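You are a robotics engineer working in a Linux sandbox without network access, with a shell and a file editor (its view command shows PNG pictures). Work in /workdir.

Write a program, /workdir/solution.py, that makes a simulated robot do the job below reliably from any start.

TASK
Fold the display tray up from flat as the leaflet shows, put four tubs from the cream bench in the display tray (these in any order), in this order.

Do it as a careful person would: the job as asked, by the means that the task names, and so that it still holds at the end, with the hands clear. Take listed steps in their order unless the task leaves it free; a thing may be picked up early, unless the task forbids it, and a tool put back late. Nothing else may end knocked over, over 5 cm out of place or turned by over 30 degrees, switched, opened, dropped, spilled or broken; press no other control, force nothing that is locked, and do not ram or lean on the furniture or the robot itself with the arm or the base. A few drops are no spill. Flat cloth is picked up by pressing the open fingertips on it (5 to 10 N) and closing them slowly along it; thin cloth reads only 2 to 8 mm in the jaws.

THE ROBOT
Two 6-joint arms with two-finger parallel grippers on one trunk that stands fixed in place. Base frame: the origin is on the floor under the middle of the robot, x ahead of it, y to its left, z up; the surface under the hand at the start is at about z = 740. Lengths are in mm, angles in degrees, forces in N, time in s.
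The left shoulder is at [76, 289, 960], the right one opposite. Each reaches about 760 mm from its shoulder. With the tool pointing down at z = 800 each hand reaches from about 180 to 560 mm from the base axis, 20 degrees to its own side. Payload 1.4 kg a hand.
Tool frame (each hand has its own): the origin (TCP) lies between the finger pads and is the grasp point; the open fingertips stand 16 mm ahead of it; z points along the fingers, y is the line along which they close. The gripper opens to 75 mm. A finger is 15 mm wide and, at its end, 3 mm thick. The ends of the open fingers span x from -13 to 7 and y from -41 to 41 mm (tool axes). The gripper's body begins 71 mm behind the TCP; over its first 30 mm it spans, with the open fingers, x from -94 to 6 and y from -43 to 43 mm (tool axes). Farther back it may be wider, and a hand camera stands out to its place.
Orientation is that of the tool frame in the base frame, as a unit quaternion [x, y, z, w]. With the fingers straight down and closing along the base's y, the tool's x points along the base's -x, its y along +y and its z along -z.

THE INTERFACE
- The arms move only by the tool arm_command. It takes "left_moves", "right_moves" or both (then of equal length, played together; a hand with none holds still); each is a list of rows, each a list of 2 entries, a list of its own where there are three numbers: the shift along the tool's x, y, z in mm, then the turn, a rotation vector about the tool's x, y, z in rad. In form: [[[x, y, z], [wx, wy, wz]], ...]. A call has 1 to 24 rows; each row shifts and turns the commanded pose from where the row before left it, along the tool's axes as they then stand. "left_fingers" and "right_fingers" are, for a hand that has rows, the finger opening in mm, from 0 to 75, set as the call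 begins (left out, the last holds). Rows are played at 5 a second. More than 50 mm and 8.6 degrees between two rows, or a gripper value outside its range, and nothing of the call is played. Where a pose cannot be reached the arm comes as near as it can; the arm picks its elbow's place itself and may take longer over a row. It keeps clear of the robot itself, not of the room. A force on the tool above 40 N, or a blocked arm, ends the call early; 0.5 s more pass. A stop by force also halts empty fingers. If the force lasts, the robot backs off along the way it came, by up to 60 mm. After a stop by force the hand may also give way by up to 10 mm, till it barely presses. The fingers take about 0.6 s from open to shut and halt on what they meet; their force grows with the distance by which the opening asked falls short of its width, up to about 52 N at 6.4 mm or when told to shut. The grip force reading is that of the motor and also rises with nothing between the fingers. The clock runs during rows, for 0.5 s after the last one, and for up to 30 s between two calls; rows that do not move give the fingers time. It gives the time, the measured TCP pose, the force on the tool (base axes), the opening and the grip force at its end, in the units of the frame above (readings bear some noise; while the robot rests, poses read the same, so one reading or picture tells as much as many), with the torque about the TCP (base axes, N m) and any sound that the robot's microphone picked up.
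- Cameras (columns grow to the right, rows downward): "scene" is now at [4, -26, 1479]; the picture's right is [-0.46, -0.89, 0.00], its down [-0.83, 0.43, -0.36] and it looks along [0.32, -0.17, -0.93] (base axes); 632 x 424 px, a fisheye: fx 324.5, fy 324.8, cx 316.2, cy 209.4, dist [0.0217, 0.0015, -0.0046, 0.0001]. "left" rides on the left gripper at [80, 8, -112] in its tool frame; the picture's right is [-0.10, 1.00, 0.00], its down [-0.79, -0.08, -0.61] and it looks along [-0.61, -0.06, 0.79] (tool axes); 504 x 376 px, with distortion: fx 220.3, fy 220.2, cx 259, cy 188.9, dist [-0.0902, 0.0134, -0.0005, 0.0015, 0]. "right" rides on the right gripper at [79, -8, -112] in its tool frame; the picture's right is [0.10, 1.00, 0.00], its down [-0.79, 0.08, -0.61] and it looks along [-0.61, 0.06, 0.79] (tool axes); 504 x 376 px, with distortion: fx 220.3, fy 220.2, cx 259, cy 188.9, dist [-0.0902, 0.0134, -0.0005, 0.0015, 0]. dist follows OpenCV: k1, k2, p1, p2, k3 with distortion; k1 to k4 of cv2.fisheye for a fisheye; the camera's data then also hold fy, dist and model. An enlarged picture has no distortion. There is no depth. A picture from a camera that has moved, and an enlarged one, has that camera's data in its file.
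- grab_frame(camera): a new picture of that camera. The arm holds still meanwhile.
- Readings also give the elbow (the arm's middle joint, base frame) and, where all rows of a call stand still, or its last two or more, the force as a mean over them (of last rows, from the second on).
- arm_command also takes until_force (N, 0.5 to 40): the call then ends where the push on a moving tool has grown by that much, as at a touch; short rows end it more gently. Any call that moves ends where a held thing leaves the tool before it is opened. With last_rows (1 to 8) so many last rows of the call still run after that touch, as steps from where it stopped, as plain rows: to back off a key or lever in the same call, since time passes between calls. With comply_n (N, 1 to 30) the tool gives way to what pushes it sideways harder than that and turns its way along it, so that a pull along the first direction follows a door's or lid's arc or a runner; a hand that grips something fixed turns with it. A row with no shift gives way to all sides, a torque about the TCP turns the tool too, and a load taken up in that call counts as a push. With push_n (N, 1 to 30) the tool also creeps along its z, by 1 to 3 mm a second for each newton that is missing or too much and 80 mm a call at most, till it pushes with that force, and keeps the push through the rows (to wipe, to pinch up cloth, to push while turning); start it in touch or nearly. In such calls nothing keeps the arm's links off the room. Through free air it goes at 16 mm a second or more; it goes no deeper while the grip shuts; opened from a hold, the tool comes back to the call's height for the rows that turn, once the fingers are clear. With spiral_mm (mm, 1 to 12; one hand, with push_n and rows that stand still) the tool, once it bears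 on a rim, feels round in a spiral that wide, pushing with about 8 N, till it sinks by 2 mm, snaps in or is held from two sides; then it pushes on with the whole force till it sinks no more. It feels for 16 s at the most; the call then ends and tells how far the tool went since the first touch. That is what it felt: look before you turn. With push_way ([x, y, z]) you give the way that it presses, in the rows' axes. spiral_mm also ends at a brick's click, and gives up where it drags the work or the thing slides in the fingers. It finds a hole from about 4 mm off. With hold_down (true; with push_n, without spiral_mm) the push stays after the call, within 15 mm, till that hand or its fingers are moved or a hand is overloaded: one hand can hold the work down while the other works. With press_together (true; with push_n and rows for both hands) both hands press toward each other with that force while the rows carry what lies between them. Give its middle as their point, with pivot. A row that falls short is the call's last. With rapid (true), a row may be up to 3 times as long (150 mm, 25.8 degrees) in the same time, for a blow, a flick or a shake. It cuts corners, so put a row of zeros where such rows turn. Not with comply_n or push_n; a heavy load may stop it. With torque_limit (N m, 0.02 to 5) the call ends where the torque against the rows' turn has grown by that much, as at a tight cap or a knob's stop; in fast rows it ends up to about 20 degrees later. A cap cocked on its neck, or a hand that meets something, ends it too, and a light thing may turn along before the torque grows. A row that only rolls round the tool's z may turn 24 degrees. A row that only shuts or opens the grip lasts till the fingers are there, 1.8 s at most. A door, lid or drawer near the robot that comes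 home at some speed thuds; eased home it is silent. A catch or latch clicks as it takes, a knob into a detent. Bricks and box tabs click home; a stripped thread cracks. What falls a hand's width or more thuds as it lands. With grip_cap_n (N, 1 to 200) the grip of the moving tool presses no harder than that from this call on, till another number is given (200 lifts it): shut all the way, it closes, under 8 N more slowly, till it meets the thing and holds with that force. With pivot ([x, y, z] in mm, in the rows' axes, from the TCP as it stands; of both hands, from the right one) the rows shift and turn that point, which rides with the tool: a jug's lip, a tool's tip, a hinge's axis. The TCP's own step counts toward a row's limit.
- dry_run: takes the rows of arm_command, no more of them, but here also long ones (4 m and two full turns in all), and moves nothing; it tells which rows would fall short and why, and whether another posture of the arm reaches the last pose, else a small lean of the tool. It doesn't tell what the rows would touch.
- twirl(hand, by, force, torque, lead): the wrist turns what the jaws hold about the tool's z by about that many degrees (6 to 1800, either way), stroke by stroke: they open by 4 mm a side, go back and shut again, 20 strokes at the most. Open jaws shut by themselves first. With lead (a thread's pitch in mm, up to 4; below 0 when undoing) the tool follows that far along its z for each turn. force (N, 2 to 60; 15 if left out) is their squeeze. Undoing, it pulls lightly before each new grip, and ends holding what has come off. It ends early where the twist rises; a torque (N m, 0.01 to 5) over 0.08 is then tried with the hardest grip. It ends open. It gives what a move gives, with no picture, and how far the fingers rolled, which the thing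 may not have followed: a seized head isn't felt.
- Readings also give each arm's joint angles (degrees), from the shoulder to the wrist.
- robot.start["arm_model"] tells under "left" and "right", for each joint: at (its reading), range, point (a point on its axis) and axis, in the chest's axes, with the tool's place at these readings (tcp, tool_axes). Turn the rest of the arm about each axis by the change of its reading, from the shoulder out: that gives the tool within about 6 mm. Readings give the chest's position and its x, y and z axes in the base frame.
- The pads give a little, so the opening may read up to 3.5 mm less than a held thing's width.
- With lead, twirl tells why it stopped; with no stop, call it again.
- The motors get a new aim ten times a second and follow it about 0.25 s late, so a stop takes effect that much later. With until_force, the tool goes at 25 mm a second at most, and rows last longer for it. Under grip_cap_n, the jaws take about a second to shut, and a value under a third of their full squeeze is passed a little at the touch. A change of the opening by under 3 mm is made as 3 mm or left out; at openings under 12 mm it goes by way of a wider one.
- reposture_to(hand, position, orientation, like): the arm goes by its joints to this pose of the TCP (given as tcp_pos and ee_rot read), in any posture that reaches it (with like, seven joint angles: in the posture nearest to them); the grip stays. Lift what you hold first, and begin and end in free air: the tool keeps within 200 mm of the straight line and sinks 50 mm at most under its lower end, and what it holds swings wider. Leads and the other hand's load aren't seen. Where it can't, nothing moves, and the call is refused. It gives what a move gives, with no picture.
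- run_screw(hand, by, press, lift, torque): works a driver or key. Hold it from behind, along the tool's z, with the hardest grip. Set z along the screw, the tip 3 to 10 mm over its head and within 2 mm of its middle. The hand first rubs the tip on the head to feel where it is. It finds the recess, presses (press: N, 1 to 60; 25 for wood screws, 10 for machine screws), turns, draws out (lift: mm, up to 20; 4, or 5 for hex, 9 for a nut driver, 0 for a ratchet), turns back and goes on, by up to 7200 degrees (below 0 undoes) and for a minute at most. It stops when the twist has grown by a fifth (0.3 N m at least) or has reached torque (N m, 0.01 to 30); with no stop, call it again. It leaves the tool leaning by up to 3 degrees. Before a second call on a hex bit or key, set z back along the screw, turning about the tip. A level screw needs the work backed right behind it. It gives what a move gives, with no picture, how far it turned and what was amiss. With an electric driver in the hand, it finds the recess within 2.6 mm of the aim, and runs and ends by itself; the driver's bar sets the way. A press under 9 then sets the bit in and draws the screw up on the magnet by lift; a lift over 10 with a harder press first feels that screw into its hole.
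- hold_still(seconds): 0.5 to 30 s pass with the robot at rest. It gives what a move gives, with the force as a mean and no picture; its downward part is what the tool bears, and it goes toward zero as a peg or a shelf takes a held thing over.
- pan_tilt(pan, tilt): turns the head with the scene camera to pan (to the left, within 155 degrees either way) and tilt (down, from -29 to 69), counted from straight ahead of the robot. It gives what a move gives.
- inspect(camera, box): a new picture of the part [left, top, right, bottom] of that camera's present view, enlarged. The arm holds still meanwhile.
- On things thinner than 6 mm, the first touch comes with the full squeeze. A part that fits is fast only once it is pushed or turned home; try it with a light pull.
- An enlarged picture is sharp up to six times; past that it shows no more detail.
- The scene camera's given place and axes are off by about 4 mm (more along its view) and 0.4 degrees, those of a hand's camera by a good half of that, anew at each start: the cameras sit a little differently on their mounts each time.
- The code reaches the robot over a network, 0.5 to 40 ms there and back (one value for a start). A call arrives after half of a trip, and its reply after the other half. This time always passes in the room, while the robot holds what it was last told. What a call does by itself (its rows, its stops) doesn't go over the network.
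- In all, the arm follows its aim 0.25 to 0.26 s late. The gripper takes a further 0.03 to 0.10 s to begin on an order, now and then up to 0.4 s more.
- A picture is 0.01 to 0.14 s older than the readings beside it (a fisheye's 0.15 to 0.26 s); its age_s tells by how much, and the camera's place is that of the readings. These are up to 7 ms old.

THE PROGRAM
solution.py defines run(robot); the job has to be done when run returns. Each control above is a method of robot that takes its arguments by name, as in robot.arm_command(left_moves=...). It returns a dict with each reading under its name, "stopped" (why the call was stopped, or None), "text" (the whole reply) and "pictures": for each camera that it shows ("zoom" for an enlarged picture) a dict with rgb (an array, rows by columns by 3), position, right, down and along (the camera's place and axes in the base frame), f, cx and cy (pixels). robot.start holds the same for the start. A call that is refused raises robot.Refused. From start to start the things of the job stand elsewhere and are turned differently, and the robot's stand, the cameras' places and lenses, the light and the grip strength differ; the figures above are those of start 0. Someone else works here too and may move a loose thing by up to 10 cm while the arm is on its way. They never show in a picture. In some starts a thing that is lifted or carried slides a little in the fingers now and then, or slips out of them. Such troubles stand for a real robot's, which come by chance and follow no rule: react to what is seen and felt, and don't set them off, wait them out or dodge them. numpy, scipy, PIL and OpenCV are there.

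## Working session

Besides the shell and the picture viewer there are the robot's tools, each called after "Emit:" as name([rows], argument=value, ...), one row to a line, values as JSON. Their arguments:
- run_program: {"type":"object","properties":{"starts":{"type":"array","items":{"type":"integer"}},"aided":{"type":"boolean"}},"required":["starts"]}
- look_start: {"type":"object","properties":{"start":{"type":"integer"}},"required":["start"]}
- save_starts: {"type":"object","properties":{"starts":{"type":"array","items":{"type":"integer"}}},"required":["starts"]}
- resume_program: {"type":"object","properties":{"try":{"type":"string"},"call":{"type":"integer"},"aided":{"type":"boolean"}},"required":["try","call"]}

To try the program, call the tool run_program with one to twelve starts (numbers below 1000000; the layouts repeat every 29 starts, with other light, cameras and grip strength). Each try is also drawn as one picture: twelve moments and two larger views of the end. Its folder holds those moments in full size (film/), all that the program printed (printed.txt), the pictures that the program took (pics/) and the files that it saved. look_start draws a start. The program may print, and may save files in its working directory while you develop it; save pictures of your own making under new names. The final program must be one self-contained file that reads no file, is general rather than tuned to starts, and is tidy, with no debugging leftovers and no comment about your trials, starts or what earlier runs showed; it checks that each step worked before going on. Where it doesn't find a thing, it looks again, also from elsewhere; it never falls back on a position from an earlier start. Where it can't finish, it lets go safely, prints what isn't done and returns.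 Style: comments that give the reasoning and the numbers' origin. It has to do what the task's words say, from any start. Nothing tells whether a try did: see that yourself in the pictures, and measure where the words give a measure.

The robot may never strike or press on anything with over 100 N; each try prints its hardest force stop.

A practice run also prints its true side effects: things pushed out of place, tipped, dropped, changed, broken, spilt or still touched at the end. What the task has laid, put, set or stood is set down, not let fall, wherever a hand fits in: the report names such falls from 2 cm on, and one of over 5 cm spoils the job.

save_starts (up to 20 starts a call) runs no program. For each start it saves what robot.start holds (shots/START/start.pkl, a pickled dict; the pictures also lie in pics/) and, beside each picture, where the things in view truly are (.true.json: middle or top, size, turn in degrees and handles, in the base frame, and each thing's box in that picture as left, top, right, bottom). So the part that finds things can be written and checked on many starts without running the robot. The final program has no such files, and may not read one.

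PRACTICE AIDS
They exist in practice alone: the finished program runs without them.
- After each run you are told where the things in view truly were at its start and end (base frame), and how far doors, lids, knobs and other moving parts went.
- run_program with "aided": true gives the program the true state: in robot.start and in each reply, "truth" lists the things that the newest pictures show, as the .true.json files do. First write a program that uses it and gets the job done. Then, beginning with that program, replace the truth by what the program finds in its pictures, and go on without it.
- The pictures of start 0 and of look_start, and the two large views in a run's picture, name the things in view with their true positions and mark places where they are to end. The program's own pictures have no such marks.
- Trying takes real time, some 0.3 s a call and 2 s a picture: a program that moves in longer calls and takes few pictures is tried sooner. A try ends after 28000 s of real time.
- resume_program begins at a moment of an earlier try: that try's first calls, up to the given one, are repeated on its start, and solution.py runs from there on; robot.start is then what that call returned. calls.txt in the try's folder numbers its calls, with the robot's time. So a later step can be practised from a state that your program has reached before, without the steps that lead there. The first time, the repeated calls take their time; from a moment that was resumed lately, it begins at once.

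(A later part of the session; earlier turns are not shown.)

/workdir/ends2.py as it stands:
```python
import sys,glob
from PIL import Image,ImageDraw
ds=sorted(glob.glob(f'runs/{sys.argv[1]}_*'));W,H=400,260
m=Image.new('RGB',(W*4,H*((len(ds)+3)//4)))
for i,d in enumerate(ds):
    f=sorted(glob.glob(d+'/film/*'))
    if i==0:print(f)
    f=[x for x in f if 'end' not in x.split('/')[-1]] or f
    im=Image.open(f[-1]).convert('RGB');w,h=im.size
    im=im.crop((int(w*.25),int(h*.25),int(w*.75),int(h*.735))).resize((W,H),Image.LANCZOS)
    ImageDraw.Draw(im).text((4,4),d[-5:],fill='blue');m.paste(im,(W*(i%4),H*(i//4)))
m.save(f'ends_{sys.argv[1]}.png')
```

Emit:
run_program(starts=[80025,80026,80027,80028,80029,80030,80031,80032,80033,80034,80035,80036])

```text
start 80025: the program ran to its end; ended at 589 s after 381 calls; force stops 1, the hardest at 40 N; side effects: none; picture: runs/115_start80025/film.png
truly, at the start (base frame, mm): display tray middle [444.0, 29.0, 741.0], turned 95.0 degrees; tub middle [372.0, 295.0, 780.0], turned -91.0 degrees; display tray inside top [440.0, 28.0, 743.0], turned 95.0 degrees; tub middle [352.0, -309.0, 780.0], turned -106.0 degrees; tub middle [566.0, 321.0, 780.0], turned -130.0 degrees; tub middle [571.0, -208.0, 780.0], turned -108.0 degrees; display tray right back ear middle [330.0, 141.0, 741.0], turned to 0.0 degrees (shut 90.0, open 0.0); display tray right inner wall middle [430.0, 195.0, 741.0], turned to 0.0 degrees (shut 90.0, open 0.0); display tray right wall top middle [433.0, 168.0, 741.0], turned to 0.0 degrees (shut 90.0, open 0.0); display tray right outer wall middle [435.0, 141.0, 741.0], turned to 0.0 degrees (shut 90.0, open 0.0); display tray left back ear middle [349.0, -101.0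, 741.0], turned to 0.0 degrees (shut 90.0, open 0.0); display tray back wall middle [338.0, 20.0, 741.0], turned to 0.0 degrees (shut 90.0, open 0.0); display tray right front ear middle [538.0, 158.0, 741.0], turned to 0.0 degrees (shut 90.0, open 0.0); display tray left outer wall middle [452.0, -84.0, 741.0], turned to 0.0 degrees (shut 90.0, open 0.0); display tray left wall top middle [455.0, -111.0, 741.0], turned to 0.0 degrees (shut 90.0, open 0.0); display tray left inner wall middle [457.0, -138.0, 741.0], turned to 0.0 degrees (shut 90.0, open 0.0)
truly, at the end (base frame, mm): display tray middle [443.0, -7.0, 741.0], turned -88.0 degrees; tub middle [475.0, -44.0, 783.0], turned -87.0 degrees; display tray inside top [447.0, -7.0, 743.0], turned -88.0 degrees; tub middle [405.0, 28.0, 783.0], turned -99.0 degrees; tub middle [476.0, 34.0, 783.0], turned 160.0 degrees; tub middle [408.0, -43.0, 783.0], turned -101.0 degrees; display tray right front ear middle [402.0, -94.0, 765.0], turned to 89.7 degrees (shut 90.0, open 0.0); display tray right wall top middle [447.0, -92.0, 789.0], turned to 91.5 degrees (shut 90.0, open 0.0); display tray left front ear middle [395.0, 76.0, 765.0], turned to 89.7 degrees (shut 90.0, open 0.0); display tray left wall top middle [440.0, 78.0, 789.0], turned to 94.8 degrees (shut 90.0, open 0.0)
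truly, parts that move: display tray right back ear turns from 90 (shut) to 0 (open) degrees: 0 at the start, -78.5 to 160.8 on the way, 89.6 at the end; display tray right inner wall turns from 90 (shut) to 0 (open) degrees: 0 at the start, 0 to 111.3 on the way, 87.6 at the end; display tray right wall top turns from 90 (shut) to 0 (open) degrees: 0 at the start, -0.4 to 99.8 on the way, 91.5 at the end; display tray right outer wall turns from 90 (shut) to 0 (open) degrees: 0 at the start, 0 to 92.3 on the way, 89.4 at the end; display tray left back ear turns from 90 (shut) to 0 (open) degrees: 0 at the start, -78.5 to 172 on the way, 89.7 at the end; display tray back wall turns from 90 (shut) to 0 (open) degrees: 0 at the start, -0.1 to 161.1 on the way, 89.3 at the end; display tray right front ear turns from 90 (shut) to 0 (open) degrees: 0 at the start, -78.8 to 159.7 on the way, 89.7 at the end; display tray left outer wall turns from 90 (shut) to 0 (open) degrees: 0 at the start, 0 to 90.5 on the way, 89.4 at the end
drag was interrupted: stopped in row 3 (left hand): the force on the tool passed its limit at 40 N (the readings are from after the stop); the commanded pose is now the measured one
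Done: the tray is folded and locked, and the four tubs stand in it.

start 80026: the program ran to its end; ended at 553 s after 352 calls; force stops 0; side effects: none; picture: runs/115_start80026/film.png
truly, at the start (base frame, mm): display tray middle [403.0, -2.0, 741.0], turned 68.0 degrees; tub middle [292.0, 317.0, 780.0], turned -66.0 degrees; display tray inside top [399.0, 0.0, 743.0], turned 68.0 degrees; tub middle [468.0, -287.0, 780.0], turned -93.0 degrees; tub middle [276.0, -301.0, 780.0], turned -72.0 degrees; tub middle [265.0, 232.0, 780.0], turned -94.0 degrees; display tray left inner wall middle [339.0, -156.0, 741.0], turned to 0.0 degrees (shut 90.0, open 0.0); display tray left wall top middle [349.0, -131.0, 741.0], turned to 0.0 degrees (shut 90.0, open 0.0); display tray right back ear middle [352.0, 150.0, 741.0], turned to 0.0 degrees (shut 90.0, open 0.0); display tray left outer wall middle [360.0, -106.0, 741.0], turned to 0.0 degrees (shut 90.0, open 0.0); display tray left back ear middle [260.0, -74.0, 741.0], turned to 0.0 degrees (shut 90.0, open 0.0); display tray back wall middle [305.0, 39.0, 741.0], turned to 0.0 degrees (shut 90.0, open 0.0); display tray right outer wall middle [445.0, 102.0, 741.0], turned to 0.0 degrees (shut 90.0, open 0.0); display tray right wall top middle [456.0, 128.0, 741.0], turned to 0.0 degrees (shut 90.0, open 0.0); display tray left front ear middle [453.0, -154.0, 741.0], turned to 0.0 degrees (shut 90.0, open 0.0); display tray right inner wall middle [466.0, 153.0, 741.0], turned to 0.0 degrees (shut 90.0, open 0.0)
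truly, at the end (base frame, mm): display tray middle [439.0, 85.0, 741.0], turned -91.0 degrees; tub middle [403.0, 117.0, 783.0], turned -53.0 degrees; display tray inside top [443.0, 85.0, 743.0], turned -91.0 degrees; tub middle [472.0, 117.0, 783.0], turned -95.0 degrees; tub middle [468.0, 43.0, 783.0], turned -8.0 degrees; tub middle [398.0, 44.0, 783.0], turned -67.0 degrees; display tray left front ear middle [394.0, 170.0, 765.0], turned to 89.7 degrees (shut 90.0, open 0.0); display tray left wall top middle [440.0, 170.0, 789.0], turned to 91.1 degrees (shut 90.0, open 0.0); display tray left outer wall middle [440.0, 173.0, 766.0], turned to 89.4 degrees (shut 90.0, open 0.0); display tray left inner wall middle [440.0, 166.0, 766.0], turned to 88.1 degrees (shut 90.0, open 0.0); display tray front wall middle [357.0, 86.0, 766.0], turned to 89.3 degrees (shut 90.0, open 0.0)
truly, parts that move: display tray left inner wall turns from 90 (shut) to 0 (open) degrees: 0 at the start, 0 to 110.2 on the way, 88.1 at the end; display tray left wall top turns from 90 (shut) to 0 (open) degrees: 0 at the start, -0.1 to 99.9 on the way, 91.1 at the end; display tray right back ear turns from 90 (shut) to 0 (open) degrees: 0 at the start, -78.4 to 162.5 on the way, 89.6 at the end; display tray left outer wall turns from 90 (shut) to 0 (open) degrees: 0 at the start, 0 to 90.5 on the way, 89.4 at the end; display tray left back ear turns from 90 (shut) to 0 (open) degrees: 0 at the start, -78.4 to 159.3 on the way, 89.7 at the end; display tray back wall turns from 90 (shut) to 0 (open) degrees: 0 at the start, -0.1 to 161.1 on the way, 89.3 at the end; display tray right outer wall turns from 90 (shut) to 0 (open) degrees: 0 at the start, -0.1 to 91.3 on the way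, 89.4 at the end; display tray right wall top turns from 90 (shut) to 0 (open) degrees: 0 at the start, 0 to 99 on the way, 91.7 at the end
Done: the tray is folded and locked, and the four tubs stand in it.

start 80027: the program ran to its end; ended at 599 s after 387 calls; force stops 0; side effects: none; picture: runs/115_start80027/film.png
truly, at the start (base frame, mm): display tray middle [449.0, 111.0, 741.0], turned -131.0 degrees; tub middle [423.0, -136.0, 780.0], turned -86.0 degrees; display tray inside top [452.0, 109.0, 743.0], turned -131.0 degrees; tub middle [281.0, 324.0, 780.0], turned -67.0 degrees; tub middle [293.0, -137.0, 780.0], turned -87.0 degrees; tub middle [502.0, 355.0, 780.0], turned -97.0 degrees; display tray right inner wall middle [341.0, -15.0, 741.0], turned to 0.0 degrees (shut 90.0, open 0.0); display tray front wall middle [369.0, 180.0, 741.0], turned to 0.0 degrees (shut 90.0, open 0.0); display tray right wall top middle [358.0, 5.0, 741.0], turned to 0.0 degrees (shut 90.0, open 0.0); display tray right outer wall middle [376.0, 26.0, 741.0], turned to 0.0 degrees (shut 90.0, open 0.0); display tray right back ear middle [449.0, -49.0, 741.0], turned to 0.0 degrees (shut 90.0, open 0.0); display tray left front ear middle [449.0, 272.0, 741.0], turned to 0.0 degrees (shut 90.0, open 0.0); display tray right front ear middle [291.0, 87.0, 741.0], turned to 0.0 degrees (shut 90.0, open 0.0); display tray left outer wall middle [523.0, 197.0, 741.0], turned to 0.0 degrees (shut 90.0, open 0.0); display tray left wall top middle [540.0, 218.0, 741.0], turned to 0.0 degrees (shut 90.0, open 0.0); display tray back wall middle [530.0, 43.0, 741.0], turned to 0.0 degrees (shut 90.0, open 0.0)
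truly, at the end (base frame, mm): display tray middle [425.0, 20.0, 741.0], turned -89.0 degrees; tub middle [458.0, -17.0, 783.0], turned -74.0 degrees; display tray inside top [429.0, 20.0, 743.0], turned -89.0 degrees; tub middle [457.0, 63.0, 783.0], turned 165.0 degrees; tub middle [390.0, 57.0, 783.0], turned -80.0 degrees; tub middle [391.0, -15.0, 783.0], turned -110.0 degrees; display tray left front ear middle [378.0, 104.0, 765.0], turned to 89.7 degrees (shut 90.0, open 0.0); display tray left wall top middle [423.0, 105.0, 789.0], turned to 91.7 degrees (shut 90.0, open 0.0); display tray left outer wall middle [423.0, 109.0, 766.0], turned to 89.4 degrees (shut 90.0, open 0.0); display tray left inner wall middle [423.0, 102.0, 766.0], turned to 87.4 degrees (shut 90.0, open 0.0)
truly, parts that move: display tray right inner wall turns from 90 (shut) to 0 (open) degrees: 0 at the start, 0 to 112.5 on the way, 87.8 at the end; display tray front wall turns from 90 (shut) to 0 (open) degrees: 0 at the start, -0.2 to 161.3 on the way, 89.3 at the end; display tray right wall top turns from 90 (shut) to 0 (open) degrees: 0 at the start, 0 to 99.5 on the way, 91.3 at the end; display tray right outer wall turns from 90 (shut) to 0 (open) degrees: 0 at the start, 0 to 93.4 on the way, 89.4 at the end; display tray right back ear turns from 90 (shut) to 0 (open) degrees: 0 at the start, -78.2 to 158.7 on the way, 89.6 at the end; display tray left front ear turns from 90 (shut) to 0 (open) degrees: 0 at the start, -78.9 to 161.2 on the way, 89.7 at the end; display tray right front ear turns from 90 (shut) to 0 (open) degrees: 0 at the start, -78.9 to 157.6 on the way, 89.7 at the end; display tray left outer wall turns from 90 (shut) to 0 (open) degrees: 0 at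 the start, 0 to 90.5 on the way, 89.4 at the end
Done: the tray is folded and locked, and the four tubs stand in it.

start 80028: the program ran to its end; ended at 628 s after 382 calls; force stops 0; side effects: none; picture: runs/115_start80028/film.png
truly, at the start (base frame, mm): display tray middle [516.0, 101.0, 741.0], turned 123.0 degrees; tub middle [523.0, -199.0, 780.0], turned -52.0 degrees; display tray inside top [512.0, 99.0, 743.0], turned 123.0 degrees; tub middle [625.0, -159.0, 780.0], turned -12.0 degrees; tub middle [301.0, 40.0, 780.0], turned -56.0 degrees; tub middle [362.0, 317.0, 780.0], turned -43.0 degrees; display tray right back ear middle [362.0, 146.0, 741.0], turned to 0.0 degrees (shut 90.0, open 0.0); display tray right inner wall middle [425.0, 241.0, 741.0], turned to 0.0 degrees (shut 90.0, open 0.0); display tray right wall top middle [439.0, 218.0, 741.0], turned to 0.0 degrees (shut 90.0, open 0.0); display tray right outer wall middle [454.0, 195.0, 741.0], turned to 0.0 degrees (shut 90.0, open 0.0); display tray back wall middle [427.0, 43.0, 741.0], turned to 0.0 degrees (shut 90.0, open 0.0); display tray right front ear middle [537.0, 260.0, 741.0], turned to 0.0 degrees (shut 90.0, open 0.0); display tray front wall middle [604.0, 159.0, 741.0], turned to 0.0 degrees (shut 90.0, open 0.0); display tray left back ear middle [495.0, -58.0, 741.0], turned to 0.0 degrees (shut 90.0, open 0.0); display tray left outer wall middle [577.0, 7.0, 741.0], turned to 0.0 degrees (shut 90.0, open 0.0); display tray left wall top middle [592.0, -16.0, 741.0], turned to 0.0 degrees (shut 90.0, open 0.0)
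truly, at the end (base frame, mm): display tray middle [487.0, 44.0, 741.0], turned 88.0 degrees; tub middle [451.0, 14.0, 783.0], turned 4.0 degrees; display tray inside top [483.0, 44.0, 743.0], turned 88.0 degrees; tub middle [449.0, 83.0, 783.0], turned -55.0 degrees; tub middle [513.0, 72.0, 783.0], turned 13.0 degrees; tub middle [518.0, -5.0, 783.0], turned 21.0 degrees; display tray right back ear middle [444.0, 130.0, 765.0], turned to 89.7 degrees (shut 90.0, open 0.0); display tray right wall top middle [489.0, 129.0, 789.0], turned to 93.2 degrees (shut 90.0, open 0.0); display tray right outer wall middle [489.0, 132.0, 766.0], turned to 89.4 degrees (shut 90.0, open 0.0); display tray right inner wall middle [489.0, 125.0, 766.0], turned to 85.9 degrees (shut 90.0, open 0.0)
truly, parts that move: display tray right back ear turns from 90 (shut) to 0 (open) degrees: 0 at the start, -78.3 to 161 on the way, 89.7 at the end; display tray right inner wall turns from 90 (shut) to 0 (open) degrees: 0 at the start, 0 to 108.7 on the way, 85.9 at the end; display tray right wall top turns from 90 (shut) to 0 (open) degrees: 0 at the start, 0 to 99.9 on the way, 93.2 at the end; display tray right outer wall turns from 90 (shut) to 0 (open) degrees: 0 at the start, 0 to 90.5 on the way, 89.4 at the end; display tray back wall turns from 90 (shut) to 0 (open) degrees: 0 at the start, -0.1 to 161 on the way, 89.4 at the end; display tray right front ear turns from 90 (shut) to 0 (open) degrees: 0 at the start, -78.2 to 161.2 on the way, 89.7 at the end; display tray front wall turns from 90 (shut) to 0 (open) degrees: 0 at the start, -0.1 to 161 on the way, 89.4 at the end; display tray left back ear turns from 90 (shut) to 0 (open) degrees: 0 at the start, -78.3 to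 161 on the way, 89.7 at the end
Done: the tray is folded and locked, and the four tubs stand in it.

start 80029: the program ran to its end; ended at 569 s after 361 calls; force stops 0; side effects: none; picture: runs/115_start80029/film.png
truly, at the start (base frame, mm): display tray middle [467.0, 12.0, 741.0], turned -103.0 degrees; tub middle [565.0, 298.0, 780.0], turned -96.0 degrees; display tray inside top [471.0, 12.0, 743.0], turned -103.0 degrees; tub middle [604.0, -266.0, 780.0], turned -122.0 degrees; tub middle [442.0, 319.0, 780.0], turned -96.0 degrees; tub middle [415.0, -240.0, 780.0], turned -80.0 degrees; display tray right inner wall middle [431.0, -150.0, 741.0], turned to 0.0 degrees (shut 90.0, open 0.0); display tray left front ear middle [392.0, 154.0, 741.0], turned to 0.0 degrees (shut 90.0, open 0.0); display tray right wall top middle [437.0, -124.0, 741.0], turned to 0.0 degrees (shut 90.0, open 0.0); display tray right front ear middle [339.0, -83.0, 741.0], turned to 0.0 degrees (shut 90.0, open 0.0)
truly, at the end (base frame, mm): display tray middle [451.0, -10.0, 741.0], turned -90.0 degrees; tub middle [413.0, -49.0, 783.0], turned -85.0 degrees; display tray inside top [455.0, -10.0, 743.0], turned -90.0 degrees; tub middle [485.0, 33.0, 783.0], turned -179.0 degrees; tub middle [416.0, 31.0, 783.0], turned -57.0 degrees; tub middle [478.0, -48.0, 783.0], turned -95.0 degrees; display tray left front ear middle [406.0, 75.0, 765.0], turned to 89.7 degrees (shut 90.0, open 0.0); display tray right front ear middle [406.0, -95.0, 765.0], turned to 89.7 degrees (shut 90.0, open 0.0)
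truly, parts that move: display tray right inner wall turns from 90 (shut) to 0 (open) degrees: 0 at the start, 0 to 113.5 on the way, 89.1 at the end; display tray left front ear turns from 90 (shut) to 0 (open) degrees: 0 at the start, -77 to 166.9 on the way, 89.7 at the end; display tray right wall top turns from 90 (shut) to 0 (open) degrees: 0 at the start, -0.1 to 99.8 on the way, 90.1 at the end; display tray right front ear turns from 90 (shut) to 0 (open) degrees: 0 at the start, -78.2 to 161.8 on the way, 89.7 at the end; display tray left inner wall turns from 90 (shut) to 0 (open) degrees: 0 at the start, 0 to 110.6 on the way, 88.5 at the end; display tray front wall turns from 90 (shut) to 0 (open) degrees: 0 at the start, -0.1 to 161 on the way, 89.3 at the end; display tray right outer wall turns from 90 (shut) to 0 (open) degrees: 0 at the start, 0 to 92.7 on the way, 89.4 at the end; display tray right back ear turns from 90 (shut) to 0 (open) degrees: 0 at the start, -78.4 to 159.4 on the way, 89.6 at the end
Done: the tray is folded and locked, and the four tubs stand in it.

start 80030: the program ran to its end; ended at 575 s after 360 calls; force stops 0; side effects: none; picture: runs/115_start80030/film.png
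truly, at the start (base frame, mm): display tray middle [493.0, 40.0, 741.0], turned 27.0 degrees; tub middle [480.0, 333.0, 780.0], turned -84.0 degrees; display tray inside top [492.0, 44.0, 743.0], turned 27.0 degrees; tub middle [497.0, -309.0, 780.0], turned -120.0 degrees; tub middle [502.0, -178.0, 780.0], turned -120.0 degrees; tub middle [449.0, 216.0, 780.0], turned -63.0 degrees; display tray left inner wall middle [344.0, -35.0, 741.0], turned to 0.0 degrees (shut 90.0, open 0.0); display tray left wall top middle [369.0, -23.0, 741.0], turned to 0.0 degrees (shut 90.0, open 0.0); display tray left front ear middle [432.0, -107.0, 741.0], turned to 0.0 degrees (shut 90.0, open 0.0); display tray left back ear middle [338.0, 79.0, 741.0], turned to 0.0 degrees (shut 90.0, open 0.0); display tray back wall middle [446.0, 135.0, 741.0], turned to 0.0 degrees (shut 90.0, open 0.0); display tray left outer wall middle [393.0, -10.0, 741.0], turned to 0.0 degrees (shut 90.0, open 0.0); display tray right back ear middle [555.0, 188.0, 741.0], turned to 0.0 degrees (shut 90.0, open 0.0); display tray front wall middle [541.0, -54.0, 741.0], turned to 0.0 degrees (shut 90.0, open 0.0); display tray right outer wall middle [594.0, 91.0, 741.0], turned to 0.0 degrees (shut 90.0, open 0.0); display tray right wall top middle [618.0, 103.0, 741.0], turned to 0.0 degrees (shut 90.0, open 0.0)
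truly, at the end (base frame, mm): display tray middle [447.0, -4.0, 741.0], turned 91.0 degrees; tub middle [409.0, 35.0, 783.0], turned -58.0 degrees; display tray inside top [443.0, -4.0, 743.0], turned 91.0 degrees; tub middle [410.0, -39.0, 783.0], turned -129.0 degrees; tub middle [476.0, 37.0, 783.0], turned -171.0 degrees; tub middle [479.0, -40.0, 783.0], turned -87.0 degrees; display tray left back ear middle [404.0, -90.0, 765.0], turned to 89.7 degrees (shut 90.0, open 0.0); display tray left wall top middle [449.0, -89.0, 790.0], turned to 90.6 degrees (shut 90.0, open 0.0); display tray right back ear middle [400.0, 81.0, 765.0], turned to 89.7 degrees (shut 90.0, open 0.0)
truly, parts that move: display tray left inner wall turns from 90 (shut) to 0 (open) degrees: 0 at the start, 0 to 111.5 on the way, 88.6 at the end; display tray left wall top turns from 90 (shut) to 0 (open) degrees: 0 at the start, 0 to 99.2 on the way, 90.6 at the end; display tray left front ear turns from 90 (shut) to 0 (open) degrees: 0 at the start, -78.5 to 160.4 on the way, 89.6 at the end; display tray left back ear turns from 90 (shut) to 0 (open) degrees: 0 at the start, -78.1 to 158.9 on the way, 89.7 at the end; display tray back wall turns from 90 (shut) to 0 (open) degrees: 0 at the start, -0.1 to 161.1 on the way, 89.4 at the end; display tray left outer wall turns from 90 (shut) to 0 (open) degrees: 0 at the start, 0 to 92.6 on the way, 89.4 at the end; display tray right back ear turns from 90 (shut) to 0 (open) degrees: 0 at the start, -78.1 to 160.5 on the way, 89.7 at the end; display tray front wall turns from 90 (shut) to 0 (open) degrees: 0 at the start, -0.1 to 161.1 on the way, 89.4 at the end
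Done: the tray is folded and locked, and the four tubs stand in it.

start 80031: the program ran to its end; ended at 536 s after 341 calls; force stops 0; side effects: none; picture: runs/115_start80031/film.png
truly, at the start (base frame, mm): display tray middle [421.0, 42.0, 741.0], turned -62.0 degrees; tub middle [384.0, 345.0, 780.0], turned -132.0 degrees; display tray inside top [425.0, 44.0, 743.0], turned -62.0 degrees; tub middle [257.0, -255.0, 780.0], turned -92.0 degrees; tub middle [299.0, 269.0, 780.0], turned -64.0 degrees; tub middle [453.0, -345.0, 780.0], turned -52.0 degrees; display tray left wall top middle [356.0, 166.0, 741.0], turned to 0.0 degrees (shut 90.0, open 0.0); display tray left inner wall middle [343.0, 189.0, 741.0], turned to 0.0 degrees (shut 90.0, open 0.0); display tray left outer wall middle [368.0, 141.0, 741.0], turned to 0.0 degrees (shut 90.0, open 0.0); display tray right front ear middle [386.0, -114.0, 741.0], turned to 0.0 degrees (shut 90.0, open 0.0); display tray left back ear middle [456.0, 198.0, 741.0], turned to 0.0 degrees (shut 90.0, open 0.0); display tray front wall middle [328.0, -7.0, 741.0], turned to 0.0 degrees (shut 90.0, open 0.0); display tray left front ear middle [272.0, 101.0, 741.0], turned to 0.0 degrees (shut 90.0, open 0.0); display tray right outer wall middle [474.0, -57.0, 741.0], turned to 0.0 degrees (shut 90.0, open 0.0); display tray back wall middle [514.0, 91.0, 741.0], turned to 0.0 degrees (shut 90.0, open 0.0); display tray right wall top middle [486.0, -82.0, 741.0], turned to 0.0 degrees (shut 90.0, open 0.0)
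truly, at the end (base frame, mm): display tray middle [432.0, -12.0, 741.0], turned 91.0 degrees; tub middle [393.0, 23.0, 783.0], turned -66.0 degrees; display tray inside top [428.0, -12.0, 743.0], turned 91.0 degrees; tub middle [465.0, -51.0, 783.0], turned -14.0 degrees; tub middle [466.0, 30.0, 783.0], turned 145.0 degrees; tub middle [398.0, -52.0, 783.0], turned -94.0 degrees; display tray left back ear middle [389.0, -98.0, 765.0], turned to 89.7 degrees (shut 90.0, open 0.0); display tray left wall top middle [434.0, -97.0, 790.0], turned to 89.8 degrees (shut 90.0, open 0.0); display tray right back ear middle [385.0, 72.0, 765.0], turned to 89.7 degrees (shut 90.0, open 0.0); display tray left outer wall middle [434.0, -101.0, 766.0], turned to 89.4 degrees (shut 90.0, open 0.0)
truly, parts that move: display tray left wall top turns from 90 (shut) to 0 (open) degrees: 0 at the start, -0.1 to 99.7 on the way, 89.8 at the end; display tray left inner wall turns from 90 (shut) to 0 (open) degrees: 0 at the start, 0 to 111.6 on the way, 89.3 at the end; display tray left outer wall turns from 90 (shut) to 0 (open) degrees: 0 at the start, 0 to 92.6 on the way, 89.4 at the end; display tray right front ear turns from 90 (shut) to 0 (open) degrees: 0 at the start, -78.2 to 167.4 on the way, 89.7 at the end; display tray left back ear turns from 90 (shut) to 0 (open) degrees: 0 at the start, -78.7 to 160.4 on the way, 89.7 at the end; display tray front wall turns from 90 (shut) to 0 (open) degrees: 0 at the start, -0.1 to 161.1 on the way, 89.3 at the end; display tray left front ear turns from 90 (shut) to 0 (open) degrees: 0 at the start, -78.2 to 160 on the way, 89.6 at the end; display tray right outer wall turns from 90 (shut) to 0 (open) degrees: 0 at the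 start, -0.1 to 90.5 on the way, 89.4 at the end
Done: the tray is folded and locked, and the four tubs stand in it.

start 80032: the program ran to its end; ended at 583 s after 367 calls; force stops 0; side effects: none; picture: runs/115_start80032/film.png
truly, at the start (base frame, mm): display tray middle [504.0, -61.0, 741.0], turned -83.0 degrees; tub middle [464.0, -385.0, 780.0], turned -84.0 degrees; display tray inside top [508.0, -61.0, 743.0], turned -83.0 degrees; tub middle [454.0, 218.0, 780.0], turned -65.0 degrees; tub middle [401.0, -294.0, 780.0], turned -75.0 degrees; tub middle [358.0, 219.0, 780.0], turned -92.0 degrees; display tray right front ear middle [414.0, -194.0, 741.0], turned to 0.0 degrees (shut 90.0, open 0.0); display tray left front ear middle [386.0, 48.0, 741.0], turned to 0.0 degrees (shut 90.0, open 0.0); display tray right inner wall middle [523.0, -227.0, 741.0], turned to 0.0 degrees (shut 90.0, open 0.0); display tray right wall top middle [520.0, -200.0, 741.0], turned to 0.0 degrees (shut 90.0, open 0.0); display tray right outer wall middle [516.0, -173.0, 741.0], turned to 0.0 degrees (shut 90.0, open 0.0); display tray left inner wall middle [485.0, 105.0, 741.0], turned to 0.0 degrees (shut 90.0, open 0.0); display tray left wall top middle [488.0, 78.0, 741.0], turned to 0.0 degrees (shut 90.0, open 0.0); display tray left outer wall middle [491.0, 51.0, 741.0], turned to 0.0 degrees (shut 90.0, open 0.0); display tray front wall middle [399.0, -73.0, 741.0], turned to 0.0 degrees (shut 90.0, open 0.0); display tray right back ear middle [621.0, -170.0, 741.0], turned to 0.0 degrees (shut 90.0, open 0.0)
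truly, at the end (base frame, mm): display tray middle [446.0, -6.0, 741.0], turned 90.0 degrees; tub middle [410.0, -41.0, 783.0], turned -72.0 degrees; display tray inside top [442.0, -6.0, 743.0], turned 90.0 degrees; tub middle [475.0, 33.0, 783.0], turned -87.0 degrees; tub middle [405.0, 33.0, 783.0], turned -85.0 degrees; tub middle [478.0, -46.0, 783.0], turned 9.0 degrees; display tray right back ear middle [401.0, 80.0, 765.0], turned to 89.7 degrees (shut 90.0, open 0.0); display tray left back ear middle [400.0, -91.0, 765.0], turned to 89.7 degrees (shut 90.0, open 0.0); display tray right wall top middle [446.0, 79.0, 789.0], turned to 92.4 degrees (shut 90.0, open 0.0); display tray left wall top middle [445.0, -91.0, 789.0], turned to 90.6 degrees (shut 90.0, open 0.0)
truly, parts that move: display tray right front ear turns from 90 (shut) to 0 (open) degrees: 0 at the start, -78.8 to 167 on the way, 89.7 at the end; display tray left front ear turns from 90 (shut) to 0 (open) degrees: 0 at the start, -78.8 to 159.6 on the way, 89.6 at the end; display tray right inner wall turns from 90 (shut) to 0 (open) degrees: 0 at the start, 0 to 110.6 on the way, 86.8 at the end; display tray right wall top turns from 90 (shut) to 0 (open) degrees: 0 at the start, 0 to 99.9 on the way, 92.4 at the end; display tray right outer wall turns from 90 (shut) to 0 (open) degrees: 0 at the start, -0.1 to 90.5 on the way, 89.4 at the end; display tray left inner wall turns from 90 (shut) to 0 (open) degrees: 0 at the start, 0 to 111.1 on the way, 88.6 at the end; display tray left wall top turns from 90 (shut) to 0 (open) degrees: 0 at the start, -0.1 to 99.8 on the way, 90.6 at the end; display tray left outer wall turns from 90 (shut) to 0 (open) degrees: 0 at the start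, 0 to 92.3 on the way, 89.4 at the end
Done: the tray is folded and locked, and the four tubs stand in it.

start 80033: the program ran to its end; ended at 597 s after 385 calls; force stops 0; side effects: none; picture: runs/115_start80033/film.png
truly, at the start (base frame, mm): display tray middle [503.0, 55.0, 741.0], turned -106.0 degrees; tub middle [391.0, 382.0, 780.0], turned -65.0 degrees; display tray inside top [507.0, 54.0, 743.0], turned -106.0 degrees; tub middle [328.0, 222.0, 780.0], turned -98.0 degrees; tub middle [353.0, -188.0, 780.0], turned -78.0 degrees; tub middle [531.0, -198.0, 780.0], turned -85.0 degrees; display tray right front ear middle [369.0, -32.0, 741.0], turned to 0.0 degrees (shut 90.0, open 0.0); display tray right inner wall middle [456.0, -105.0, 741.0], turned to 0.0 degrees (shut 90.0, open 0.0); display tray right wall top middle [464.0, -79.0, 741.0], turned to 0.0 degrees (shut 90.0, open 0.0); display tray right outer wall middle [471.0, -53.0, 741.0], turned to 0.0 degrees (shut 90.0, open 0.0); display tray front wall middle [401.0, 85.0, 741.0], turned to 0.0 degrees (shut 90.0, open 0.0); display tray left front ear middle [437.0, 201.0, 741.0], turned to 0.0 degrees (shut 90.0, open 0.0); display tray right back ear middle [569.0, -91.0, 741.0], turned to 0.0 degrees (shut 90.0, open 0.0); display tray left outer wall middle [534.0, 163.0, 741.0], turned to 0.0 degrees (shut 90.0, open 0.0); display tray left wall top middle [542.0, 189.0, 741.0], turned to 0.0 degrees (shut 90.0, open 0.0); display tray back wall middle [604.0, 26.0, 741.0], turned to 0.0 degrees (shut 90.0, open 0.0)
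truly, at the end (base frame, mm): display tray middle [432.0, -17.0, 741.0], turned -89.0 degrees; tub middle [397.0, 18.0, 783.0], turned -93.0 degrees; display tray inside top [436.0, -17.0, 743.0], turned -89.0 degrees; tub middle [467.0, -53.0, 783.0], turned -116.0 degrees; tub middle [397.0, -54.0, 783.0], turned -94.0 degrees; tub middle [465.0, 24.0, 783.0], turned -154.0 degrees; display tray right front ear middle [389.0, -103.0, 765.0], turned to 89.7 degrees (shut 90.0, open 0.0); display tray right wall top middle [435.0, -102.0, 789.0], turned to 93.4 degrees (shut 90.0, open 0.0); display tray right outer wall middle [435.0, -106.0, 766.0], turned to 89.4 degrees (shut 90.0, open 0.0); display tray right inner wall middle [434.0, -99.0, 765.0], turned to 85.7 degrees (shut 90.0, open 0.0)
truly, parts that move: display tray right front ear turns from 90 (shut) to 0 (open) degrees: 0 at the start, -78.4 to 160.3 on the way, 89.7 at the end; display tray right inner wall turns from 90 (shut) to 0 (open) degrees: 0 at the start, 0 to 110.6 on the way, 85.7 at the end; display tray right wall top turns from 90 (shut) to 0 (open) degrees: 0 at the start, 0 to 99.4 on the way, 93.4 at the end; display tray right outer wall turns from 90 (shut) to 0 (open) degrees: 0 at the start, 0 to 92.5 on the way, 89.4 at the end; display tray front wall turns from 90 (shut) to 0 (open) degrees: 0 at the start, -0.1 to 161.1 on the way, 89.3 at the end; display tray left front ear turns from 90 (shut) to 0 (open) degrees: 0 at the start, -78.1 to 163.7 on the way, 89.6 at the end; display tray right back ear turns from 90 (shut) to 0 (open) degrees: 0 at the start, -78.4 to 159.7 on the way, 89.6 at the end; display tray left outer wall turns from 90 (shut) to 0 (open) degrees: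 0 at the start, 0 to 90.5 on the way, 89.4 at the end
Done: the tray is folded and locked, and the four tubs stand in it.

start 80034: the program ran to its end; ended at 565 s after 362 calls; force stops 0; side effects: none; picture: runs/115_start80034/film.png
truly, at the start (base frame, mm): display tray middle [445.0, -43.0, 741.0], turned 117.0 degrees; tub middle [373.0, 314.0, 780.0], turned -72.0 degrees; display tray inside top [441.0, -45.0, 743.0], turned 117.0 degrees; tub middle [371.0, -327.0, 780.0], turned -101.0 degrees; tub middle [573.0, 258.0, 780.0], turned -125.0 degrees; tub middle [516.0, -294.0, 780.0], turned -53.0 degrees; display tray right inner wall middle [368.0, 105.0, 741.0], turned to 0.0 degrees (shut 90.0, open 0.0); display tray right wall top middle [381.0, 81.0, 741.0], turned to 0.0 degrees (shut 90.0, open 0.0); display tray right back ear middle [296.0, 17.0, 741.0], turned to 0.0 degrees (shut 90.0, open 0.0); display tray right outer wall middle [393.0, 57.0, 741.0], turned to 0.0 degrees (shut 90.0, open 0.0); display tray back wall middle [351.0, -92.0, 741.0], turned to 0.0 degrees (shut 90.0, open 0.0); display tray left back ear middle [408.0, -199.0, 741.0], turned to 0.0 degrees (shut 90.0, open 0.0); display tray right front ear middle [482.0, 113.0, 741.0], turned to 0.0 degrees (shut 90.0, open 0.0); display tray left outer wall middle [497.0, -143.0, 741.0], turned to 0.0 degrees (shut 90.0, open 0.0); display tray left wall top middle [509.0, -168.0, 741.0], turned to 0.0 degrees (shut 90.0, open 0.0); display tray front wall middle [539.0, 5.0, 741.0], turned to 0.0 degrees (shut 90.0, open 0.0)
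truly, at the end (base frame, mm): display tray middle [443.0, -4.0, 741.0], turned -87.0 degrees; tub middle [477.0, -41.0, 783.0], turned -2.0 degrees; display tray inside top [447.0, -4.0, 743.0], turned -87.0 degrees; tub middle [410.0, -42.0, 783.0], turned -93.0 degrees; tub middle [474.0, 42.0, 783.0], turned 166.0 degrees; tub middle [409.0, 32.0, 783.0], turned -82.0 degrees; display tray right front ear middle [402.0, -91.0, 765.0], turned to 89.7 degrees (shut 90.0, open 0.0); display tray right wall top middle [447.0, -89.0, 789.0], turned to 92.5 degrees (shut 90.0, open 0.0)
truly, parts that move: display tray right inner wall turns from 90 (shut) to 0 (open) degrees: 0 at the start, 0 to 111.4 on the way, 86.7 at the end; display tray right wall top turns from 90 (shut) to 0 (open) degrees: 0 at the start, 0 to 99.2 on the way, 92.5 at the end; display tray right back ear turns from 90 (shut) to 0 (open) degrees: 0 at the start, -78.5 to 160.9 on the way, 89.6 at the end; display tray right outer wall turns from 90 (shut) to 0 (open) degrees: 0 at the start, 0 to 92.4 on the way, 89.4 at the end; display tray back wall turns from 90 (shut) to 0 (open) degrees: 0 at the start, -0.1 to 161.1 on the way, 89.3 at the end; display tray left back ear turns from 90 (shut) to 0 (open) degrees: 0 at the start, -77.4 to 165.3 on the way, 89.7 at the end; display tray right front ear turns from 90 (shut) to 0 (open) degrees: 0 at the start, -78.8 to 159.6 on the way, 89.7 at the end; display tray left outer wall turns from 90 (shut) to 0 (open) degrees: 0 at the start, 0 to 90.5 on the way, 89.4 at the end
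Done: the tray is folded and locked, and the four tubs stand in it.

start 80035: the program ran to its end; ended at 569 s after 367 calls; force stops 0; side effects: none; picture: runs/115_start80035/film.png
truly, at the start (base frame, mm): display tray middle [403.0, 10.0, 741.0], turned -101.0 degrees; tub middle [495.0, 258.0, 780.0], turned -127.0 degrees; display tray inside top [407.0, 9.0, 743.0], turned -101.0 degrees; tub middle [494.0, -277.0, 780.0], turned -63.0 degrees; tub middle [329.0, 260.0, 780.0], turned -120.0 degrees; tub middle [326.0, -283.0, 780.0], turned -83.0 degrees; display tray left inner wall middle [436.0, 173.0, 741.0], turned to 0.0 degrees (shut 90.0, open 0.0); display tray left wall top middle [431.0, 147.0, 741.0], turned to 0.0 degrees (shut 90.0, open 0.0); display tray left front ear middle [325.0, 150.0, 741.0], turned to 0.0 degrees (shut 90.0, open 0.0); display tray left outer wall middle [425.0, 120.0, 741.0], turned to 0.0 degrees (shut 90.0, open 0.0); display tray left back ear middle [529.0, 108.0, 741.0], turned to 0.0 degrees (shut 90.0, open 0.0); display tray right front ear middle [277.0, -88.0, 741.0], turned to 0.0 degrees (shut 90.0, open 0.0); display tray front wall middle [299.0, 31.0, 741.0], turned to 0.0 degrees (shut 90.0, open 0.0); display tray right inner wall middle [370.0, -153.0, 741.0], turned to 0.0 degrees (shut 90.0, open 0.0); display tray right wall top middle [375.0, -127.0, 741.0], turned to 0.0 degrees (shut 90.0, open 0.0); display tray right outer wall middle [381.0, -100.0, 741.0], turned to 0.0 degrees (shut 90.0, open 0.0)
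truly, at the end (base frame, mm): display tray middle [444.0, -14.0, 741.0], turned -89.0 degrees; tub middle [404.0, 21.0, 783.0], turned -121.0 degrees; display tray inside top [448.0, -14.0, 743.0], turned -89.0 degrees; tub middle [476.0, 26.0, 783.0], turned 155.0 degrees; tub middle [475.0, -52.0, 783.0], turned -35.0 degrees; tub middle [408.0, -52.0, 783.0], turned -81.0 degrees; display tray right front ear middle [400.0, -100.0, 765.0], turned to 89.7 degrees (shut 90.0, open 0.0); display tray left front ear middle [398.0, 71.0, 765.0], turned to 89.7 degrees (shut 90.0, open 0.0); display tray right wall top middle [445.0, -99.0, 789.0], turned to 90.7 degrees (shut 90.0, open 0.0)
truly, parts that move: display tray left inner wall turns from 90 (shut) to 0 (open) degrees: 0 at the start, 0 to 109.6 on the way, 87.8 at the end; display tray left wall top turns from 90 (shut) to 0 (open) degrees: 0 at the start, -0.1 to 99.8 on the way, 91.3 at the end; display tray left front ear turns from 90 (shut) to 0 (open) degrees: 0 at the start, -76 to 156.8 on the way, 89.7 at the end; display tray left outer wall turns from 90 (shut) to 0 (open) degrees: 0 at the start, 0 to 90.5 on the way, 89.4 at the end; display tray left back ear turns from 90 (shut) to 0 (open) degrees: 0 at the start, -77.5 to 167 on the way, 89.7 at the end; display tray right front ear turns from 90 (shut) to 0 (open) degrees: 0 at the start, -78 to 160.3 on the way, 89.7 at the end; display tray front wall turns from 90 (shut) to 0 (open) degrees: 0 at the start, -0.1 to 161 on the way, 89.3 at the end; display tray right inner wall turns from 90 (shut) to 0 (open) degrees: 0 at the start, 0 to 110.8 on the way, 88.4 at the end
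Done: the tray is folded and locked, and the four tubs stand in it.

start 80036: the program ran to its end; ended at 575 s after 360 calls; force stops 0; side effects: none; picture: runs/115_start80036/film.png
truly, at the start (base frame, mm): display tray middle [438.0, 89.0, 741.0], turned 129.0 degrees; tub middle [315.0, 339.0, 780.0], turned -85.0 degrees; display tray inside top [435.0, 87.0, 743.0], turned 129.0 degrees; tub middle [387.0, -214.0, 780.0], turned -84.0 degrees; tub middle [489.0, -302.0, 780.0], turned -123.0 degrees; tub middle [547.0, 288.0, 780.0], turned -133.0 degrees; display tray left back ear middle [432.0, -71.0, 741.0], turned to 0.0 degrees (shut 90.0, open 0.0); display tray back wall middle [355.0, 23.0, 741.0], turned to 0.0 degrees (shut 90.0, open 0.0); display tray right wall top middle [350.0, 198.0, 741.0], turned to 0.0 degrees (shut 90.0, open 0.0); display tray right inner wall middle [334.0, 219.0, 741.0], turned to 0.0 degrees (shut 90.0, open 0.0); display tray right outer wall middle [367.0, 177.0, 741.0], turned to 0.0 degrees (shut 90.0, open 0.0); display tray right back ear middle [280.0, 119.0, 741.0], turned to 0.0 degrees (shut 90.0, open 0.0); display tray right front ear middle [443.0, 249.0, 741.0], turned to 0.0 degrees (shut 90.0, open 0.0); display tray left outer wall middle [508.0, 1.0, 741.0], turned to 0.0 degrees (shut 90.0, open 0.0); display tray left wall top middle [525.0, -20.0, 741.0], turned to 0.0 degrees (shut 90.0, open 0.0); display tray left inner wall middle [542.0, -41.0, 741.0], turned to 0.0 degrees (shut 90.0, open 0.0)
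truly, at the end (base frame, mm): display tray middle [431.0, 2.0, 741.0], turned -88.0 degrees; tub middle [462.0, 43.0, 783.0], turned 145.0 degrees; display tray inside top [435.0, 2.0, 743.0], turned -88.0 degrees; tub middle [394.0, 38.0, 783.0], turned -101.0 degrees; tub middle [393.0, -35.0, 783.0], turned -91.0 degrees; tub middle [461.0, -36.0, 783.0], turned -89.0 degrees; display tray right front ear middle [388.0, -85.0, 765.0], turned to 89.7 degrees (shut 90.0, open 0.0); display tray left front ear middle [383.0, 85.0, 765.0], turned to 89.7 degrees (shut 90.0, open 0.0); display tray right wall top middle [433.0, -84.0, 790.0], turned to 90.1 degrees (shut 90.0, open 0.0)
truly, parts that move: display tray left back ear turns from 90 (shut) to 0 (open) degrees: 0 at the start, -77.8 to 167.4 on the way, 89.7 at the end; display tray back wall turns from 90 (shut) to 0 (open) degrees: 0 at the start, -0.1 to 161.1 on the way, 89.3 at the end; display tray right wall top turns from 90 (shut) to 0 (open) degrees: 0 at the start, -0.1 to 99.5 on the way, 90.1 at the end; display tray right inner wall turns from 90 (shut) to 0 (open) degrees: 0 at the start, 0 to 112.7 on the way, 89 at the end; display tray right outer wall turns from 90 (shut) to 0 (open) degrees: 0 at the start, 0 to 92.6 on the way, 89.4 at the end; display tray right back ear turns from 90 (shut) to 0 (open) degrees: 0 at the start, -78.5 to 160.8 on the way, 89.6 at the end; display tray right front ear turns from 90 (shut) to 0 (open) degrees: 0 at the start, -78.4 to 159.9 on the way, 89.7 at the end; display tray left outer wall turns from 90 (shut) to 0 (open) degrees: 0 at the start, -0.1 to 90.5 on the way, 89.4 at the end
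Done: the tray is folded and locked, and the four tubs stand in it.
```

```bash
cd /workdir && python3 ends2.py 115 && ls ends_115.png
```

```text
['runs/115_start80025/film/00_0s.png', 'runs/115_start80025/film/01_35s.png', 'runs/115_start80025/film/02_73s.png', 'runs/115_start80025/film/03_104s.png', 'runs/115_start80025/film/04_154s.png', 'runs/115_start80025/film/05_207s.png', 'runs/115_start80025/film/06_315s.png', 'runs/115_start80025/film/07_408s.png', 'runs/115_start80025/film/08_484s.png', 'runs/115_start80025/film/09_509s.png', 'runs/115_start80025/film/10_565s.png', 'runs/115_start80025/film/11_589s.png']
ends_115.png
```

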